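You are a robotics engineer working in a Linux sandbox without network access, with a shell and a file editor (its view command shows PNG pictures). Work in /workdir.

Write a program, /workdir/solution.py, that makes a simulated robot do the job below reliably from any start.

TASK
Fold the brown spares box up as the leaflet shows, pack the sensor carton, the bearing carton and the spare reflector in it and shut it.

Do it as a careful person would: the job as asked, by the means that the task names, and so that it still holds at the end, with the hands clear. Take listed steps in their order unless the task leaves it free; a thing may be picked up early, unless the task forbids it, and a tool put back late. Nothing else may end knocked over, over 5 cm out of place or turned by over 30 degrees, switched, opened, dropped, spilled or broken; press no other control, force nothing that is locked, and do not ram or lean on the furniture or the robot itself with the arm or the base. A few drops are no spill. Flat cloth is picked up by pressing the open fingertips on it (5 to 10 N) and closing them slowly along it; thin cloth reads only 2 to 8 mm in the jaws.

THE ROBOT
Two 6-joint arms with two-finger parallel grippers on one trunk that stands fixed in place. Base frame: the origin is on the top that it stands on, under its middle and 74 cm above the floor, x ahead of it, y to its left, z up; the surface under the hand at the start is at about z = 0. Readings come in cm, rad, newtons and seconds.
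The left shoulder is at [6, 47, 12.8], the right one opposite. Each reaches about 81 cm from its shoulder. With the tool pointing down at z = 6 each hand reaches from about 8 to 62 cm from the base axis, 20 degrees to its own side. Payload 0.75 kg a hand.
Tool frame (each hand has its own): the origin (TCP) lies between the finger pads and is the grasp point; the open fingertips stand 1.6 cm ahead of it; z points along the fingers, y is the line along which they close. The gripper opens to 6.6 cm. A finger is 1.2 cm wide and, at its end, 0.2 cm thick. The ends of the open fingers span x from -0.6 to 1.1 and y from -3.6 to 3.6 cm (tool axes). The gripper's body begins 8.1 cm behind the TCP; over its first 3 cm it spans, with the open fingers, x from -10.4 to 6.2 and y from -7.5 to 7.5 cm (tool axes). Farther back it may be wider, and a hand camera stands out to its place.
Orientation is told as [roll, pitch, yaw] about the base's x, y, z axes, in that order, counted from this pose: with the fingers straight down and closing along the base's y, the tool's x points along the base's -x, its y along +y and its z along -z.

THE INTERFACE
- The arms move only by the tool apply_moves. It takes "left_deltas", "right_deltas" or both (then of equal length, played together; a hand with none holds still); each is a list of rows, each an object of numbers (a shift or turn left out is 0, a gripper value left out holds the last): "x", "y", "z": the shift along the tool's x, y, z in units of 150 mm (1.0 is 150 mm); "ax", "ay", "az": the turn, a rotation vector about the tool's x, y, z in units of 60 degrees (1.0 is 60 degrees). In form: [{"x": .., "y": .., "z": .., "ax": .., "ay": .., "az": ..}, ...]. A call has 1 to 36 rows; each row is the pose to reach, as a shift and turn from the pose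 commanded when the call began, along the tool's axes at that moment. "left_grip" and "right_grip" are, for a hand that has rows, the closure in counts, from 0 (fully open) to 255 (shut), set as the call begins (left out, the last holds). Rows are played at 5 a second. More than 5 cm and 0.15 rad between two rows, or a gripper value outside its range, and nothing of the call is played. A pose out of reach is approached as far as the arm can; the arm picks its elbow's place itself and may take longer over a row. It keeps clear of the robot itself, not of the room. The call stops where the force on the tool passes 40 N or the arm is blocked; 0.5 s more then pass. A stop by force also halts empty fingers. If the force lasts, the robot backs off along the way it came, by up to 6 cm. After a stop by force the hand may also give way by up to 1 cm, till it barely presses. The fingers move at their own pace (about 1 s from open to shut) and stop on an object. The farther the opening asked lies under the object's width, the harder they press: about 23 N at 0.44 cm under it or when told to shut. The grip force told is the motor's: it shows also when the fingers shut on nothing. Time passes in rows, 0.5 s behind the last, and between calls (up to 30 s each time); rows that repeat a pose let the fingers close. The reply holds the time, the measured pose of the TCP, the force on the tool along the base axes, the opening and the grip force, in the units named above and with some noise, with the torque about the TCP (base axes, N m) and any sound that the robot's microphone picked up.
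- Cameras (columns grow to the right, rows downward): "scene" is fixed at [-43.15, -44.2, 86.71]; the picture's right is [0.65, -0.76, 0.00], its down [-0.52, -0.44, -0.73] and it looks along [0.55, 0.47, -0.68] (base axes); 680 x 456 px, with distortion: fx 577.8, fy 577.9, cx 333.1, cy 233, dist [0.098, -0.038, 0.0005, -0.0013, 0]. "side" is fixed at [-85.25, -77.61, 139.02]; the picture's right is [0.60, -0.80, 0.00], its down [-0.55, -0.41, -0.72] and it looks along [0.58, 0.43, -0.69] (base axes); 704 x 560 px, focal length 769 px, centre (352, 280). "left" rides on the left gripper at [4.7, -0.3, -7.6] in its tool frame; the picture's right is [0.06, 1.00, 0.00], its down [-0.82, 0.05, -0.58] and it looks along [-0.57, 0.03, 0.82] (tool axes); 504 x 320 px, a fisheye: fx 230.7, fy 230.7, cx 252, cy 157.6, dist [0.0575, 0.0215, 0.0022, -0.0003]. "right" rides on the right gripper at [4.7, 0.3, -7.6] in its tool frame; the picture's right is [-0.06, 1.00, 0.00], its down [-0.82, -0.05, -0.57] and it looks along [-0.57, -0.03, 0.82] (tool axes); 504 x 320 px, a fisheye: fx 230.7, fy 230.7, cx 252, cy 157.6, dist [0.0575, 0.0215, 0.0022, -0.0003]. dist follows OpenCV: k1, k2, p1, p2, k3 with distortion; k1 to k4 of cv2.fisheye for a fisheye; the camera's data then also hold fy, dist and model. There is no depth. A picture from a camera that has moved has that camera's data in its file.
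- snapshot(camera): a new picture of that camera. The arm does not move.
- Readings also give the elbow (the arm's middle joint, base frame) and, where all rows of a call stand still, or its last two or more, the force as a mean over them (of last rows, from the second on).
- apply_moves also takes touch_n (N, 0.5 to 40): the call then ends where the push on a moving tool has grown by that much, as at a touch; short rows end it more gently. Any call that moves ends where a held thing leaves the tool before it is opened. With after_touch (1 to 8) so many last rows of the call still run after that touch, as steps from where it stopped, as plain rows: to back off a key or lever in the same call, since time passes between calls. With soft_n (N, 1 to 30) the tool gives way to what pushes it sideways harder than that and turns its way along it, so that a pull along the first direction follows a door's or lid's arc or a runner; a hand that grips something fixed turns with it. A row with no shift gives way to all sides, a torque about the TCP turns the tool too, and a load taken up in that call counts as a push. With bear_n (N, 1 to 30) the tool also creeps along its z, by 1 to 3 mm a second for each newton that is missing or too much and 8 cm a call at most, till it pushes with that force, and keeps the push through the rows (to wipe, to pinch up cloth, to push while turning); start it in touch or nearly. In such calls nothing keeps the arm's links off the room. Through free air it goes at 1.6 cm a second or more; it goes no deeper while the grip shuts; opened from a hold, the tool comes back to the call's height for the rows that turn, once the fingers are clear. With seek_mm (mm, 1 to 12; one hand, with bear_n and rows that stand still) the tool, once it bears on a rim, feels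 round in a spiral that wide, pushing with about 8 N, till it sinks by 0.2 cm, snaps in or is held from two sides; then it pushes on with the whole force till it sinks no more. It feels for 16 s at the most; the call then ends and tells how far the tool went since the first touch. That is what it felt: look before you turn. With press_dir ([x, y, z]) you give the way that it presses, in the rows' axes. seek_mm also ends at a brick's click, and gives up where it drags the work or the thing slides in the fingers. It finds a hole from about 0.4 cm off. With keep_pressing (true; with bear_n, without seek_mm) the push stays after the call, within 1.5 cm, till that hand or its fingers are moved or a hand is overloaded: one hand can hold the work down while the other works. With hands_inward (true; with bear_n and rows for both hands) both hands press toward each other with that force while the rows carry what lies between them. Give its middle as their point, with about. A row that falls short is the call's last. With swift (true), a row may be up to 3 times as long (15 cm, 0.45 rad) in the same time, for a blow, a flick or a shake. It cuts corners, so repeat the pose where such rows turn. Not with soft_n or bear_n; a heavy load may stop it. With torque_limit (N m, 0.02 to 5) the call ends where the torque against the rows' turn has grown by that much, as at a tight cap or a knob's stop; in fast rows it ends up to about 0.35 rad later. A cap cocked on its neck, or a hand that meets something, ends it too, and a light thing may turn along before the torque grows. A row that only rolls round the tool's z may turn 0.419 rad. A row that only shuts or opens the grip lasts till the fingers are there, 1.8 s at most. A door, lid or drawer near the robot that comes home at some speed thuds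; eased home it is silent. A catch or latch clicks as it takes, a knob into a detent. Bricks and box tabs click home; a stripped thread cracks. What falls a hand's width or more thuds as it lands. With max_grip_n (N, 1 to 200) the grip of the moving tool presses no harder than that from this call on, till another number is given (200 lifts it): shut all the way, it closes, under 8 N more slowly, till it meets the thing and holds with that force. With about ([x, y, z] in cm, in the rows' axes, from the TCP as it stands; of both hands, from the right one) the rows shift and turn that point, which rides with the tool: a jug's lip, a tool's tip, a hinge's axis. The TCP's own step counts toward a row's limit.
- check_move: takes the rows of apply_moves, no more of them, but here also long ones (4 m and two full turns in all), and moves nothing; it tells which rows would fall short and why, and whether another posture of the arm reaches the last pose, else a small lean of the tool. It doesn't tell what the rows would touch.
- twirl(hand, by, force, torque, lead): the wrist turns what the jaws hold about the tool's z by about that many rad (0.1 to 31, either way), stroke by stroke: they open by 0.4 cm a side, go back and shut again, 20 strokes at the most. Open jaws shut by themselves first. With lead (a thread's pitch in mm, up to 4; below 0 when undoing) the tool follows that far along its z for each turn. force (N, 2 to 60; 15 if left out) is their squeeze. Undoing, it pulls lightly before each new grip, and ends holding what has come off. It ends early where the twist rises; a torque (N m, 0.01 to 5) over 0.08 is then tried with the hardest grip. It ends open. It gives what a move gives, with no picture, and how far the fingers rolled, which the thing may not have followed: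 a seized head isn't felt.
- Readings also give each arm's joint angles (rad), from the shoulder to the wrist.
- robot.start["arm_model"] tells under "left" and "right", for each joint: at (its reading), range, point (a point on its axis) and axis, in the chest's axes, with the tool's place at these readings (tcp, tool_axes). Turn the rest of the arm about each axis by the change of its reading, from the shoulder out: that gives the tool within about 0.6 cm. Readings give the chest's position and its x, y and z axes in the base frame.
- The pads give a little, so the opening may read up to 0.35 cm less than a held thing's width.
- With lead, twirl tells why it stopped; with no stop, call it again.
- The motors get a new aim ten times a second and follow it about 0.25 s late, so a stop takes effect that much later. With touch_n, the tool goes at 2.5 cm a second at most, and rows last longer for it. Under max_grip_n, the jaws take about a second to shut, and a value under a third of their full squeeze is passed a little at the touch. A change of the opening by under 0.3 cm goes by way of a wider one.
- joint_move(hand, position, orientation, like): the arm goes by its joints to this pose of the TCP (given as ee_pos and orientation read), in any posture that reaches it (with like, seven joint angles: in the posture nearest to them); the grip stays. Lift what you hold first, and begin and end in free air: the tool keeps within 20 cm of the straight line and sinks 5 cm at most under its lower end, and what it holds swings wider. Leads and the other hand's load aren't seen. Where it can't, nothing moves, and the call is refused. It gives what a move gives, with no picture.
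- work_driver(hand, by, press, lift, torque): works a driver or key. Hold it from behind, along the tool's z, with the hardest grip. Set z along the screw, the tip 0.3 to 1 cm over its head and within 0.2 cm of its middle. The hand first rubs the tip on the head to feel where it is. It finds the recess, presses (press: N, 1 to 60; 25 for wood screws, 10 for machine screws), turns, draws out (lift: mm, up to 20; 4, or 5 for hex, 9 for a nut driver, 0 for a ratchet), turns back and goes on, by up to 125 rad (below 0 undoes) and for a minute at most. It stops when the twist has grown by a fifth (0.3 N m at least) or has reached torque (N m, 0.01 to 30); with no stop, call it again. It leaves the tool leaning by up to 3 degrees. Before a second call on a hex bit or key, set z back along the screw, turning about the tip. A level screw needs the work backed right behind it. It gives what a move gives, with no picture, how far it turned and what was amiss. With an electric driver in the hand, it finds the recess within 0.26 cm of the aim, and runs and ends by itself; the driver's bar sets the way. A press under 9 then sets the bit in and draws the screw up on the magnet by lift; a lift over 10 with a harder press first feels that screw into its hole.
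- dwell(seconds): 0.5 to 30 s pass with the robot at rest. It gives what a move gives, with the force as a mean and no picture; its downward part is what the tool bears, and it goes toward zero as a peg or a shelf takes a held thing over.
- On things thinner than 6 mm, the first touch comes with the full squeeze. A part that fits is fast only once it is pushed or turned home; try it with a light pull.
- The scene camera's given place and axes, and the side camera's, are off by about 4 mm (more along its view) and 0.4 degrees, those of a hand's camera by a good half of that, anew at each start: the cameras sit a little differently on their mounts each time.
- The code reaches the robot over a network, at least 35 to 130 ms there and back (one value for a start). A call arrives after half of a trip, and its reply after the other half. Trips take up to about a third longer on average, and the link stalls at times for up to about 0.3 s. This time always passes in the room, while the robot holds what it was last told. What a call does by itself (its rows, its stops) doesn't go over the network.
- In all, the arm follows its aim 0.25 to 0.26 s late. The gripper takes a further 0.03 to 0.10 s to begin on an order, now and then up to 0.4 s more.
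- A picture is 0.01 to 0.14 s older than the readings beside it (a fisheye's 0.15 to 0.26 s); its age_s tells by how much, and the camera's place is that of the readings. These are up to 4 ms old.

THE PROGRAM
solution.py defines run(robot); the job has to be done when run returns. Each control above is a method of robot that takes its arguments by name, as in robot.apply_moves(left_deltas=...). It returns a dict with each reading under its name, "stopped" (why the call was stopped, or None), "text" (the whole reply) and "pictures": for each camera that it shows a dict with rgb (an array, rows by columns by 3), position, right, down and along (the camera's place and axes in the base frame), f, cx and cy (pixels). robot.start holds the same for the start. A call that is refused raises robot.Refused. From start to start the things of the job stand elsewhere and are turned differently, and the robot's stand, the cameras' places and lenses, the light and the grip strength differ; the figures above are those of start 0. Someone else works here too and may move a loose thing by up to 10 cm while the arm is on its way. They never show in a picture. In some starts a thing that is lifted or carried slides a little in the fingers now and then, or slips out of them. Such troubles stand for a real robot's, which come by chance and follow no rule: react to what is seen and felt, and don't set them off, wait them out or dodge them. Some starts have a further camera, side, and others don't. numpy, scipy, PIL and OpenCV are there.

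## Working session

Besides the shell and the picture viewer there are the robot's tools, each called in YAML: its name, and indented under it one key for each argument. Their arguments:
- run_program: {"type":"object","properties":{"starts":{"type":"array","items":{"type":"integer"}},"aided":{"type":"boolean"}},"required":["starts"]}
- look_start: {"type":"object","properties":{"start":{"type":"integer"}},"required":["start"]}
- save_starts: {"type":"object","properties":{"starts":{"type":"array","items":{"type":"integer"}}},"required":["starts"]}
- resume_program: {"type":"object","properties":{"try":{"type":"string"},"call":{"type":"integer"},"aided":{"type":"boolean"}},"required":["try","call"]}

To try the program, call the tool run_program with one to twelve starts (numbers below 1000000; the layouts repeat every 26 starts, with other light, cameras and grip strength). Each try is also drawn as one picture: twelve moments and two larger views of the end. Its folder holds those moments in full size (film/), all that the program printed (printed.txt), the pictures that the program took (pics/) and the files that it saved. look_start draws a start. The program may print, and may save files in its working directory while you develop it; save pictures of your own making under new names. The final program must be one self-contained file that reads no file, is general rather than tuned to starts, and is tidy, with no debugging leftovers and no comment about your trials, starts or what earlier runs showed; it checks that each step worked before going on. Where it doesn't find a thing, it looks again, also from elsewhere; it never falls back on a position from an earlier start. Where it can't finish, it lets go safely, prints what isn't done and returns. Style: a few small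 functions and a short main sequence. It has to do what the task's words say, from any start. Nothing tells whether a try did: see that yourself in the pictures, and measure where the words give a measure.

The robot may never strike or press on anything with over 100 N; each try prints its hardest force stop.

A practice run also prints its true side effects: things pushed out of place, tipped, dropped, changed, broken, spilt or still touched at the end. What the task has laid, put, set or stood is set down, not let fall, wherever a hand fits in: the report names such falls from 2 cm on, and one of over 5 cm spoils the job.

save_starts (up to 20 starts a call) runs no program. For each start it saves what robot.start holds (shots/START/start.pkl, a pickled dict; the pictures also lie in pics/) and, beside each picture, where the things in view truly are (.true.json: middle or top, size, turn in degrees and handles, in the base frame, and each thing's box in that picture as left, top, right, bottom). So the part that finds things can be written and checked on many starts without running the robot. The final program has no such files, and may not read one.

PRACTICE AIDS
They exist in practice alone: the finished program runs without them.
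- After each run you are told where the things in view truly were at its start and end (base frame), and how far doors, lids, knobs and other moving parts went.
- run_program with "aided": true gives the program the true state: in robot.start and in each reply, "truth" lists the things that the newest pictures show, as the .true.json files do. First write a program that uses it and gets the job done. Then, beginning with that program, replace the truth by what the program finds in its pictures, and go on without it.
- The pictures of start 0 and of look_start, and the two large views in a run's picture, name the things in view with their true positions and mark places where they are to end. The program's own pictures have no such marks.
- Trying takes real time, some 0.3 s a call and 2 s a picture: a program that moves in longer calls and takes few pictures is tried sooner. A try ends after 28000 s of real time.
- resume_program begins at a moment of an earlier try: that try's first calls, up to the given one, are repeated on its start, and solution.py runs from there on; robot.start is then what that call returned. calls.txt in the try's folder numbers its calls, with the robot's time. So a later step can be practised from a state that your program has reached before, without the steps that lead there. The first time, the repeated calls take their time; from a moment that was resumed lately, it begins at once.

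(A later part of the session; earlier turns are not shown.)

```bash
cd /workdir && ls && ls dev && wc -l dev/*.py
```

```text
dev
lg
lg2
pics
runs
shots
solution.py
start0
tab.py
an10.py
an3.py
an4.py
an5.py
an6.py
an7.py
an8.py
an9.py
cam.py
ctl.py
dry.py
e1.py
e10.py
e11.py
e12.py
e13.py
e14.py
e15.py
e16.py
e17.py
e18.py
e19.py
e2.py
e20.py
e21.py
e22.py
e23.py
e24.py
e25.py
e26.py
e27.py
e28.py
e29.py
e3.py
e30.py
e4.py
e5.py
e6.py
e7.py
e8.py
e9.py
kin.py
lib0.py
map.py
mk.py
mont.py
sk.py
stack.py
trk0.py
   15 dev/an10.py
   11 dev/an3.py
   18 dev/an4.py
    9 dev/an5.py
   30 dev/an6.py
   22 dev/an7.py
   22 dev/an8.py
   17 dev/an9.py
   21 dev/cam.py
  127 dev/ctl.py
   35 dev/dry.py
   21 dev/e1.py
   24 dev/e10.py
    8 dev/e11.py
   38 dev/e12.py
   25 dev/e13.py
   19 dev/e14.py
   28 dev/e15.py
   28 dev/e16.py
   22 dev/e17.py
   11 dev/e18.py
   12 dev/e19.py
   23 dev/e2.py
   10 dev/e20.py
   30 dev/e21.py
   20 dev/e22.py
   13 dev/e23.py
    7 dev/e24.py
   11 dev/e25.py
   14 dev/e26.py
    7 dev/e27.py
   21 dev/e28.py
    6 dev/e29.py
   22 dev/e3.py
   11 dev/e30.py
   15 dev/e4.py
   15 dev/e5.py
   18 dev/e6.py
    8 dev/e7.py
    6 dev/e8.py
    7 dev/e9.py
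   26 dev/kin.py
   52 dev/lib0.py
   17 dev/map.py
    9 dev/mk.py
   12 dev/mont.py
  104 dev/sk.py
   42 dev/stack.py
   42 dev/trk0.py
 1131 total
```

```bash
cd /workdir && cat dev/ctl.py
```

```text
import numpy as np, cv2, time, pickle, re
from scipy.spatial.transform import Rotation as Rot
np.set_printoptions(precision=2, suppress=True, linewidth=200)
DOWN = np.diag([-1.0, 1.0, -1.0])
SHOULDER = {'left': np.array([6.0, 47.0, 12.8]), 'right': np.array([6.0, -47.0, 12.8])}
UPPER, BEND, FORE, HAND = np.hypot(6, 30), np.arctan2(6, 30), 30.0, 19.97
TIP = np.array([0.3, 0.0, 1.6])
SAG = np.array([0, 13.7, 6.4, 31, 21.7, 0]) / 1000
DRAG = np.array([4.5, 1.9, 0, 3.4, 2.0, 5.6]) / 1000
DRAG_LOADED = np.array([0, 7.1, 9.6, 7.4, 5.9, 0]) / 1000
PLAY = np.array([3, 0, 0, 6, 3, 2]) / 1000
def rx(d): c, s = np.cos(np.radians(d)), np.sin(np.radians(d)); return np.array([[1.0, 0, 0], [0, c, -s], [0, s, c]])
def ry(d): c, s = np.cos(np.radians(d)), np.sin(np.radians(d)); return np.array([[c, 0, s], [0, 1.0, 0], [-s, 0, c]])
def rz(d): c, s = np.cos(np.radians(d)), np.sin(np.radians(d)); return np.array([[c, -s, 0], [s, c, 0], [0, 0, 1.0]])
def cosd(d): return np.cos(np.radians(d))
def sind(d): return np.sin(np.radians(d))
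def links(q):
    d = np.degrees(q); A = rz(d[0]); F = A @ ry(d[1] + d[2]); G = F @ rz(d[3]); R = G @ ry(d[4]) @ rz(d[5])
    return UPPER * (A @ ry(d[1] + np.degrees(BEND)))[:, 2], FORE * F[:, 2], R, np.array([A[:, 2], A[:, 1], A[:, 1], F[:, 2], G[:, 1], R[:, 2]])
def fk(h, q):
    up, fore, R, _ = links(q)
    return SHOULDER[h] + up + fore + HAND * R[:, 2], R
def load(q):
    up, fore, R, axes = links(q)
    arm = np.outer([0, 1, 0, 0, 0, 0], up / 30) + np.outer([0, 1, 1, 0, 0, 0], fore / 31.5) + 0.214 * R[:, 2] - 0.03 * R[:, 0]
    return (np.cross(arm, [0, 0, -1.0]) * axes).sum(1)
STIFF = np.array([65, 180, 130, 65, 125, 10.0])
def jacobian(q):
    up, fore, R, axes = links(q); t = HAND * R[:, 2] + R @ TIP
    return np.c_[np.cross(axes, [up + fore + t, up + fore + t, fore + t, t, t, t]) / 100, axes]
def ik(h, p, R):
    w = p - HAND * R[:, 2] - SHOULDER[h]; r = np.hypot(w[0], w[1]); d = np.linalg.norm(w)
    e = np.arccos(np.clip((d * d - UPPER ** 2 - FORE ** 2) / (2 * UPPER * FORE), -1, 1))
    q0 = np.arctan2(w[1], w[0]); q1 = np.arctan2(r, w[2]) - np.arctan2(FORE * np.sin(e), UPPER + FORE * np.cos(e)) - BEND; q2 = e + BEND
    M = (rz(np.degrees(q0)) @ ry(np.degrees(q1 + q2))).T @ R
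    return np.array([q0, q1, q2, np.arctan2(M[1, 2], M[0, 2]), np.arccos(np.clip(M[2, 2], -1, 1)), np.arctan2(M[2, 1], -M[2, 0])])
QLO = np.array([-3, -1.78, 0.3, -3, 0.1, -3.05]); QHI = np.array([3, 1.2, 3.05, 3, 2.17, 3.05])
class Halt(Exception): pass
def run(robot):
    try: main(robot)
    except Halt: pass
class Arm:
    def __init__(s, name, rep):
        s.name = name; s.off = np.zeros(6); s.way = np.zeros(6); s.bias = np.zeros(6); s.push = np.zeros(6); s.read(rep)
        s.cmd = (s.told[0] + [0.05, 0, 0.55], DOWN); s.q = s.joints()
    def read(s, rep):
        s.told = np.array(rep[s.name + '_ee_pos'], float), Rot.from_euler('xyz', rep[s.name + '_orientation']).as_matrix() @ DOWN
        s.force = np.array(rep[s.name + '_force']); s.opening = rep[s.name + '_opening']
    def joints(s): return ik(s.name, *s.told) + s.off - PLAY * s.way
    def tip(s, q=None):
        p, R = fk(s.name, s.joints() if q is None else q); return p + R @ TIP, R
    def goal(s): return (*s.tip(s.q), s.push)
    def aim(s, p, R, push=np.zeros(6)):
        s.push = push
        q = ik(s.name, p - R @ TIP, R)
        if (q < QLO).any() or (q > QHI).any(): LOG('LIMIT', s.name, p, q); raise Halt
        s.way = np.clip(s.way + (q - s.q) / 0.004, -1, 1); s.q = q; t = load(q)
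        return fk(s.name, q - s.off + s.bias + jacobian(q) @ push / STIFF - SAG * t + s.way * (PLAY + DRAG + DRAG_LOADED * np.abs(t)))
    def rows(s, poses):
        p0, Q = s.cmd; out = []
        for pose in poses:
            s.cmd = p, R = s.aim(*pose)
            d = np.r_[Q.T @ (p - p0) / 15, Rot.from_matrix(Q.T @ R).as_rotvec() / np.radians(60)]
            out.append(dict(zip(('x', 'y', 'z', 'ax', 'ay', 'az'), map(float, d))))
        return out
class Bot:
    def __init__(s, robot):
        s.r = robot; s.last = robot.start; s.arm = {h: Arm(h, s.last) for h in SHOULDER}; s.L, s.R = s.arm['left'], s.arm['right']; s.calls = 0
    def take(s, rep):
        s.last = rep; s.calls += 1
        for a in s.arm.values(): a.read(rep)
    def go(s, left=None, right=None, step=2.5, turn=0.1, lg=None, rg=None, **kw):
        W = {h: [(*x, np.zeros(6))[:3] for x in w] for h, w in (('left', left), ('right', right)) if w}
        for h, g in (('left', lg), ('right', rg)):
            if g is not None: kw[h + '_grip'] = g; W.setdefault(h, [s.arm[h].goal()])
        at = {h: s.arm[h].goal() for h in W}; P = {h: [] for h in W}
        for i in range(max(map(len, W.values()))):
            to = {h: W[h][min(i, len(W[h]) - 1)] for h in W}
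            d = {h: (np.array(to[h][0]) - at[h][0], Rot.from_matrix(at[h][1].T @ to[h][1]).as_rotvec()) for h in W}
            n = max(1, int(np.ceil(max(max(np.linalg.norm(v) / step, np.linalg.norm(a) / turn, np.linalg.norm(to[h][2] - at[h][2]) / 3) for h, (v, a) in d.items()))))
            for h, (v, a) in d.items(): P[h] += [(at[h][0] + v * k / n, at[h][1] @ Rot.from_rotvec(a * k / n).as_matrix(), at[h][2] + (to[h][2] - at[h][2]) * k / n) for k in range(1, n + 1)]
            at = {h: P[h][-1] for h in W}
        i = -36
        while (i := i + 36) < max(map(len, P.values())):
            s.take(s.r.apply_moves(**{h + '_deltas': s.arm[h].rows(P[h][i:i + 36]) for h in P}, **kw))
            odd = [l for l in s.last['text'].split('\n') if not l.startswith(('time_s', 'left_', 'right_', 'chest', 'left joints', 'right joints', 'stops so'))]
            if odd: LOG('  !!', [o[:200] for o in odd])
            if 'left the tool' in s.last['text']:
                for h in P: s.arm[h].cmd = s.arm[h].told
                i += int(re.search(r'stopped in row (\d+)', s.last['text'])[1]) - 37
            elif s.last['stopped'] or 'short' in s.last['text']:
                for h in P: a = s.arm[h]; a.q = a.joints(); a.way[:] = 0; a.cmd = a.aim(*a.tip())
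                s.dump(); raise Halt
            s.dump()
        return True
    def dump(s): pickle.dump((s.calls, {h: a.__dict__ for h, a in s.arm.items()}), _dat); _dat.flush()
    def snap(s, cam):
        s.calls += 1
        return s.r.snapshot(camera=cam)['pictures'][cam]
_log = open('log.txt', 'w'); _dat = open('dat.pkl', 'wb')
def LOG(*a): print(*a, file=_log, flush=True)
SH = {'left side': 'S+', 'right side': 'S-', 'left front ear': 'FE+', 'right front ear': 'FE-', 'left back ear': 'BE+', 'right back ear': 'BE-', 'front wall': 'FW', 'wall top': 'WT', 'inner wall': 'IW', 'back wall': 'BW', 'lid': 'LID', 'left lid wing': 'W+', 'right lid wing': 'W-', 'lid flap': 'FL'}
def state(rep):
    T = {t['name']: t for t in rep.get('truth', [])}; b = T.get('brown spares box')
    s = '' if b is None else f"box {b['centre']} {(b['yaw'] + 360) % 360 - 180:.0f} t{b['tilt']} "
    return s + ' '.join(f"{v}={T['brown spares box ' + k]['now']:.0f}" for k, v in SH.items() if 'brown spares box ' + k in T and abs(T['brown spares box ' + k]['now']) > 0.5)
def boxpose(rep):
    b = [t for t in rep['truth'] if t['name'] == 'brown spares box'][0]
    return np.array([b['centre'][0], b['centre'][1], 0]), rz(b['yaw'] + 180)
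class Ex(Bot):
    def __init__(s, robot):
        Bot.__init__(s, robot)
        s.R.off = np.array([-9.9, -3.2+6, -3.2+4, 9.7, 11.3, -36.6]) / 1000; s.L.off = np.array([19.2, -13.5+6, -1.8+4, -74, -14.8, 6.9]) / 1000
        for a in s.arm.values(): a.q = a.joints()
        if RESUME:
            s.calls, d = pickle.loads(RESUME)
            for h in d: s.arm[h].__dict__.update(d[h])
        s.see()
    def see(s): s.c, s.B = boxpose(s.last)
    def T(s, p, R, off=(0, 0, 0), F=(0, 0, 0)):
        R = s.B @ R @ DOWN; F = s.B @ np.array(F, float); o = R @ np.array(off, float)
        return s.c + s.B @ np.array(p, float) - o, R, np.r_[F, np.cross(o, F) / 100]
    def at(s, h, off=(0, 0, 0)):
        p, R = s.arm[h].tip(); return s.B.T @ (p + R @ off - s.c)
    def log(s, h, tag='', off=(0, 0, 0)):
        a = s.arm[h]; p, R = a.tip(); g, Q, _ = a.goal()
        LOG(s.calls, tag, h[0], s.B.T @ (p + R @ off - s.c), 'e', s.B.T @ (p - g), 'F', np.round(s.B.T @ a.force).astype(int), state(s.last))
```

```bash
cd /workdir && cat dev/sk.py
```

```text
X, Y, Z = np.eye(3)
def ang(b, n):
    if n == 'TOP': return ang(b, 'WT') + ang(b, 'IW')
    return ([t['now'] for t in b.last['truth'] if SH.get(t['name'][17:]) == n] + [np.nan])[0]
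def drag(b, to, yaw):
    T = b.T; b.see()
    b.go(right=[T([0, -4, 8], rz(90)), T([0, -4, 1.3], rz(90))], rg=255)
    b.go(right=[T([0, -4, .3], rz(90), F=(0, 0, -4))], step=.4)
    d = np.r_[to, 0] - b.c; b.c, b.B = np.r_[to, 0.], rz(yaw); d = b.B.T @ d / np.linalg.norm(d)
    b.go(right=[T([0, -4, .3], rz(90), F=d * 2 + (0, 0, -6))], step=.7, turn=.03)
    b.go(right=[T([0, -4, 5], rz(90))]); b.see()
RL = rx(-30) @ rz(-90)
def counts(w): return int(round(np.clip(255 * (1 - w / 6.61), 0, 255)))
class Pivot:
    def __init__(s, b, az, flip): s.b, s.az, s.flip = b, az, flip
    def off(s, w): return np.array([0, s.flip * w / 2, 0])
    def pose(s, c, t, w, N=0, I=0): return s.b.T(c, rz(s.az) @ ry(t) @ rz(90 * s.flip), s.off(w), -N * Z - I * rz(s.az)[:, 0])
    def B(s): return s.b.at('right', s.off(s.b.R.opening))
    def A(s): return s.b.at('right', -s.off(s.b.R.opening))
def wait(b, s): b.take(b.r.dwell(seconds=s)); b.dump()
def flap(b, hinge, az, flip, L, name, top=48, N=12, back=1., high=7, see=None, enough=60, first=13, inward=3):
    see = see or b.see; P = Pivot(b, az, flip); n = rz(az)[:, 0]; W = min(6.6, L + back + 1)
    for attempt in range(4):
        see(); c = np.r_[hinge, 0] - back * n; a = c + W * n
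        b.go(right=[P.pose(a + high * Z, 7, -W), P.pose(a + Z, 7, -W)], rg=counts(W), max_grip_n=9); w = b.R.opening
        b.go(right=[P.pose(a, 7, -w, 3)], step=.4); z = P.A()[2]; c[2] = z + .3
        b.go(right=[P.pose(c + .3 * Z, 0, w), P.pose(c, 0, w), P.pose(c, 0, w, N)], step=.3); t = 0; c = P.B()
        for k in (1, .7):
            t += np.degrees((P.A()[2] - z) / w) * k; b.go(right=[P.pose(c, t, w, N)], turn=.02)
        LOG('seat', f'z {z:.2f} t {t:.1f}', P.B(), P.A())
        for k in range(6):
            r = ang(b, name); w = L * cosd(r) + back * .6; G = 9 if r < 20 else 14 if r < 33 else 20; least = w - (1 if r < 3 else 2)
            if r > 33: w, least = .8, 0
            b.go(right=[P.pose(c, t, x, N) for x in np.linspace(W, w, int((W - w) / 1.2) + 3)] + [P.pose(c, t, w, N, inward)] * 4, rg=counts(least), max_grip_n=G); w = b.R.opening; o = [f'G{G} {w:.2f}/{ang(b, name):.0f} F{b.R.force[2]:.0f} A{P.A()[2]:.2f} g{b.last["right_grasp_force"]}']
            a = t - first if r < 3 else -top if w < 1.6 else -42
            b.go(right=[P.pose(c, t, w, N, inward)] * 2 + [P.pose(c, x, w, N, inward) for x in np.linspace(t, a, 8)[1:]], turn=.06); o.append(f'{b.R.opening:.2f}/{ang(b, name):.0f} F{b.R.force[2]:.0f} g{b.last["right_grasp_force"]}')
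            wait(b, 4 if w > 1.6 else 8); w = b.R.opening; o.append(f'{w:.2f}/{ang(b, name):.0f}'); slipped = ang(b, name) < r + 5
            if w < 1.6: b.go(right=[P.pose(c, x, w, 8) for x in np.linspace(a, 0, 6)]); a = 0
            b.go(right=[P.pose(c, a, x, 6) for x in np.linspace(w, W, int((W - w) / 1.2) + 2)], rg=counts(W))
            b.go(right=[P.pose(c, x, W, 6) for x in np.linspace(a, t, 4)[1:]] + [P.pose(c, t, W, N)])
            LOG(b.calls, name, *o, '| rest', ang(b, name), state(b.last)[:30])
            if slipped or ang(b, name) > enough: break
        b.go(right=[P.pose(c, 0, W), P.pose(c + 7 * Z - n, 0, W)])
        if not slipped: return
def overfold(b, hinge, az, flip, back=4., end=2.2, t=-40, N=19):
    P = Pivot(b, az, flip); n = rz(az)[:, 0]; c = np.r_[hinge, .3] - back * n; W = back + 2.6; m = back + .5
    b.go(right=[P.pose(c + 7 * Z, 0, W), P.pose(c + .6 * Z, 0, W)], rg=counts(W), max_grip_n=200)
    b.go(right=[P.pose(c, 0, W, 3), P.pose(c, 0, W, N)], step=.3); LOG(P.B()); c[2] = P.B()[2]
    b.go(right=[P.pose(c, 0, w, N) for w in (W - 1, m, m)] + [P.pose(c, x, m, N, 2) for x in np.linspace(0, t, 8)], rg=counts(m)); b.log('right', b.R.opening, P.off(b.R.opening))
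    for w in np.linspace(m, end, 6)[1:]:
        b.go(right=[P.pose(c, t, w, N, 3.5)] * 3, rg=counts(w))
    wait(b, 8); b.log('right', b.R.opening, P.off(b.R.opening))
    for w, x in zip(np.linspace(end, W, 6)[1:], (t, t, t * .8, t * .5, 0)): b.go(right=[P.pose(c, x, w, 8)], rg=counts(w))
    b.go(right=[P.pose(c + .5 * Z, 0, W)] + [P.pose(c + 7 * Z, 0, W)], rg=counts(W)); b.log('right', 'rest')
def ear(b, sx, sy, name, over=150, N=1, r=3.5, z=2.6, turn=.1, keep=False):
    b.see(); H = np.array([8.65 * sx, 7.8 * sy, z]); a0 = -90 if sx * sy > 0 else 90; s = np.nan_to_num(ang(b, name))
    def pose(a, N=0, up=0, out=0): return b.T(H + r * np.array([-sx * sind(a), sy * cosd(a), 0]) + up * Z + out * sx * X, rz(a0 + sx * sy * max(a, 0)), F=-N * Z)
    b.go(right=[b.T([0, 0, 10], rz(a0 / 9 + 10))] * (a0 < 0) + [pose(s, 0, 5), pose(s)], rg=counts(4), max_grip_n=200)
    b.go(right=[pose(s)] * 4 + [pose(0, N)], rg=255)
    b.go(right=[pose(x, N) for x in np.linspace(0, over, 16)[1:]], turn=turn)
    wait(b, 8); b.log('right', 'held')
    b.go(right=[pose(x, N) for x in np.linspace(over, 88, 5)[1:]])
    if keep: return
    b.go(right=[pose(88)] * 3 + [pose(88, 0, 6)], rg=counts(3))
    b.go(right=[b.T([0, -3, 10], rz(90))])
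def hold(b, h, p, R, N=12):
    T = b.T; p = np.r_[p, .4]
    b.go(**{h: [T(p + 9 * Z, R), T(p + Z, R)], h[0] + 'g': 255}, max_grip_n=200)
    b.go(**{h: [T(p, R, F=-2 * Z), T(p, R, F=-N * Z)]}, step=.4)
def tip_about(b, grip, R, hinge, A, N):
    H = np.array([0, hinge, .15])
    return [b.T(H + rx(a) @ (grip - H), rx(a) @ R, F=-N * min(1, .3 + abs(a) / 15) * Z) for a in A]
def carry(b, to, yaw, s=1):
    b.see(); T = b.T; g = np.array([8.9 * s, 0, 2.8]); R = ry(6 * s) @ rz(90)
    b.go(right=[T(g + 6 * Z, R), T(g, R)], rg=counts(3.5), max_grip_n=200); b.go(right=[T(g, R)] * 5, rg=255)
    b.c, b.B = np.r_[to, 0.], rz(yaw); b.go(right=[T(g, R)], step=1, turn=.05)
    b.go(right=[T(g, R)] * 3 + [T(g + 6 * Z, R)], rg=counts(3.5)); b.see(); b.log('right', 'carried')
def lidsee(b):
    t = [t for t in b.last['truth'] if t['name'] == 'brown spares box lid']
    if t: b.see(); b.c = np.r_[t[0]['centre'][:2], 0] + b.B @ [0, 20.6, 0]
def close(b, r=8):
    T = b.T; u = lambda a: np.array([0, -cosd(a), sind(a)]); H = np.array([0, -8.15, .15]); K = np.array([0, -8.15, 4.95]); RH = rx(28) @ rz(90); LH = rx(-30)
    def on(a): return T(K + r * u(a) + .5 * u(a - 90), RH, F=3 * u(a + 90))
    b.go(left=[T([0, 14, 14], LH), T([0, 8, 6], LH)], lg=255, max_grip_n=200); b.go(left=[T([0, 7.9, 5.05], LH, F=-7 * Z)], step=.4)
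    b.go(right=[T([0, -22, 24], rz(90)), T([0, -27, 20], rx(10) @ rz(90)), T([0, -27, 9], rx(10) @ rz(90))], rg=255)
    b.go(right=[T(H + 20.8 * u(a) - 2.5 * Z, rx(a / 3.2) @ rz(90)) for a in (40, 50, 60, 70, 80, 88)] + [T(K + r * u(90) - .7 * Y, RH)], step=1); b.log('right', 'low')
    b.go(right=[on(a) for a in (100, 110, 120, 130, 140)], step=.5); b.log('right', 140)
    b.go(left=[T([0, 11, 8], LH)], step=1)
    b.go(right=[on(a) for a in (150, 160, 164)], step=.5); b.log('right', 164)
    for y in (8.5, 7.6, 6.8):
        b.go(left=[T([0, y, 7.2], LH)], step=.4); b.log('left', 'push')
    for a in (170, 174):
        b.go(right=[on(a)], step=.3); b.log('right', a)
    b.go(left=[T([0, 10, 8], LH)], step=.4); b.log('left', 'off')
    for a in (178, 181):
        b.go(right=[on(a)], step=.3); b.log('right', a)
    b.go(right=[T(K + r * u(180) + .3 * Z, RH, F=-8 * Z)], step=.3); b.log('right', 'press')
    wait(b, 8); b.log('right', 'held'); b.snap('scene'); b.snap('left')
    b.go(right=[T([0, 0, 12], RH)], step=.4); b.log('right', 'free'); wait(b, 8); b.log('right', 'free'); wait(b, 25); b.log('right', 'free'); b.snap('scene')
def upright(b, to):
    T = b.T; lidsee(b); g = np.array([0, 7.8, 2.2]); R = rz(0); a = ang(b, 'BW')
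    b.go(right=[T([0, -15, 20], rx(15) @ rz(45))] + tip_about(b, g + 6 * Z, R, -8.15, [a], 0) + tip_about(b, g, R, -8.15, [a], 0), rg=counts(4)); b.go(right=[b.R.goal()] * 5, rg=255)
    b.c, b.B = np.r_[to, 0.], rz(0); b.go(right=tip_about(b, g, R, -8.15, [a, a / 2, 0], 0), step=1)
    b.go(right=[T(g, R)] * 3 + [T(g + 8 * Z, R), T([0, -5, 24], rz(90))], rg=counts(4)); b.see(); b.log('right', 'upright')
```

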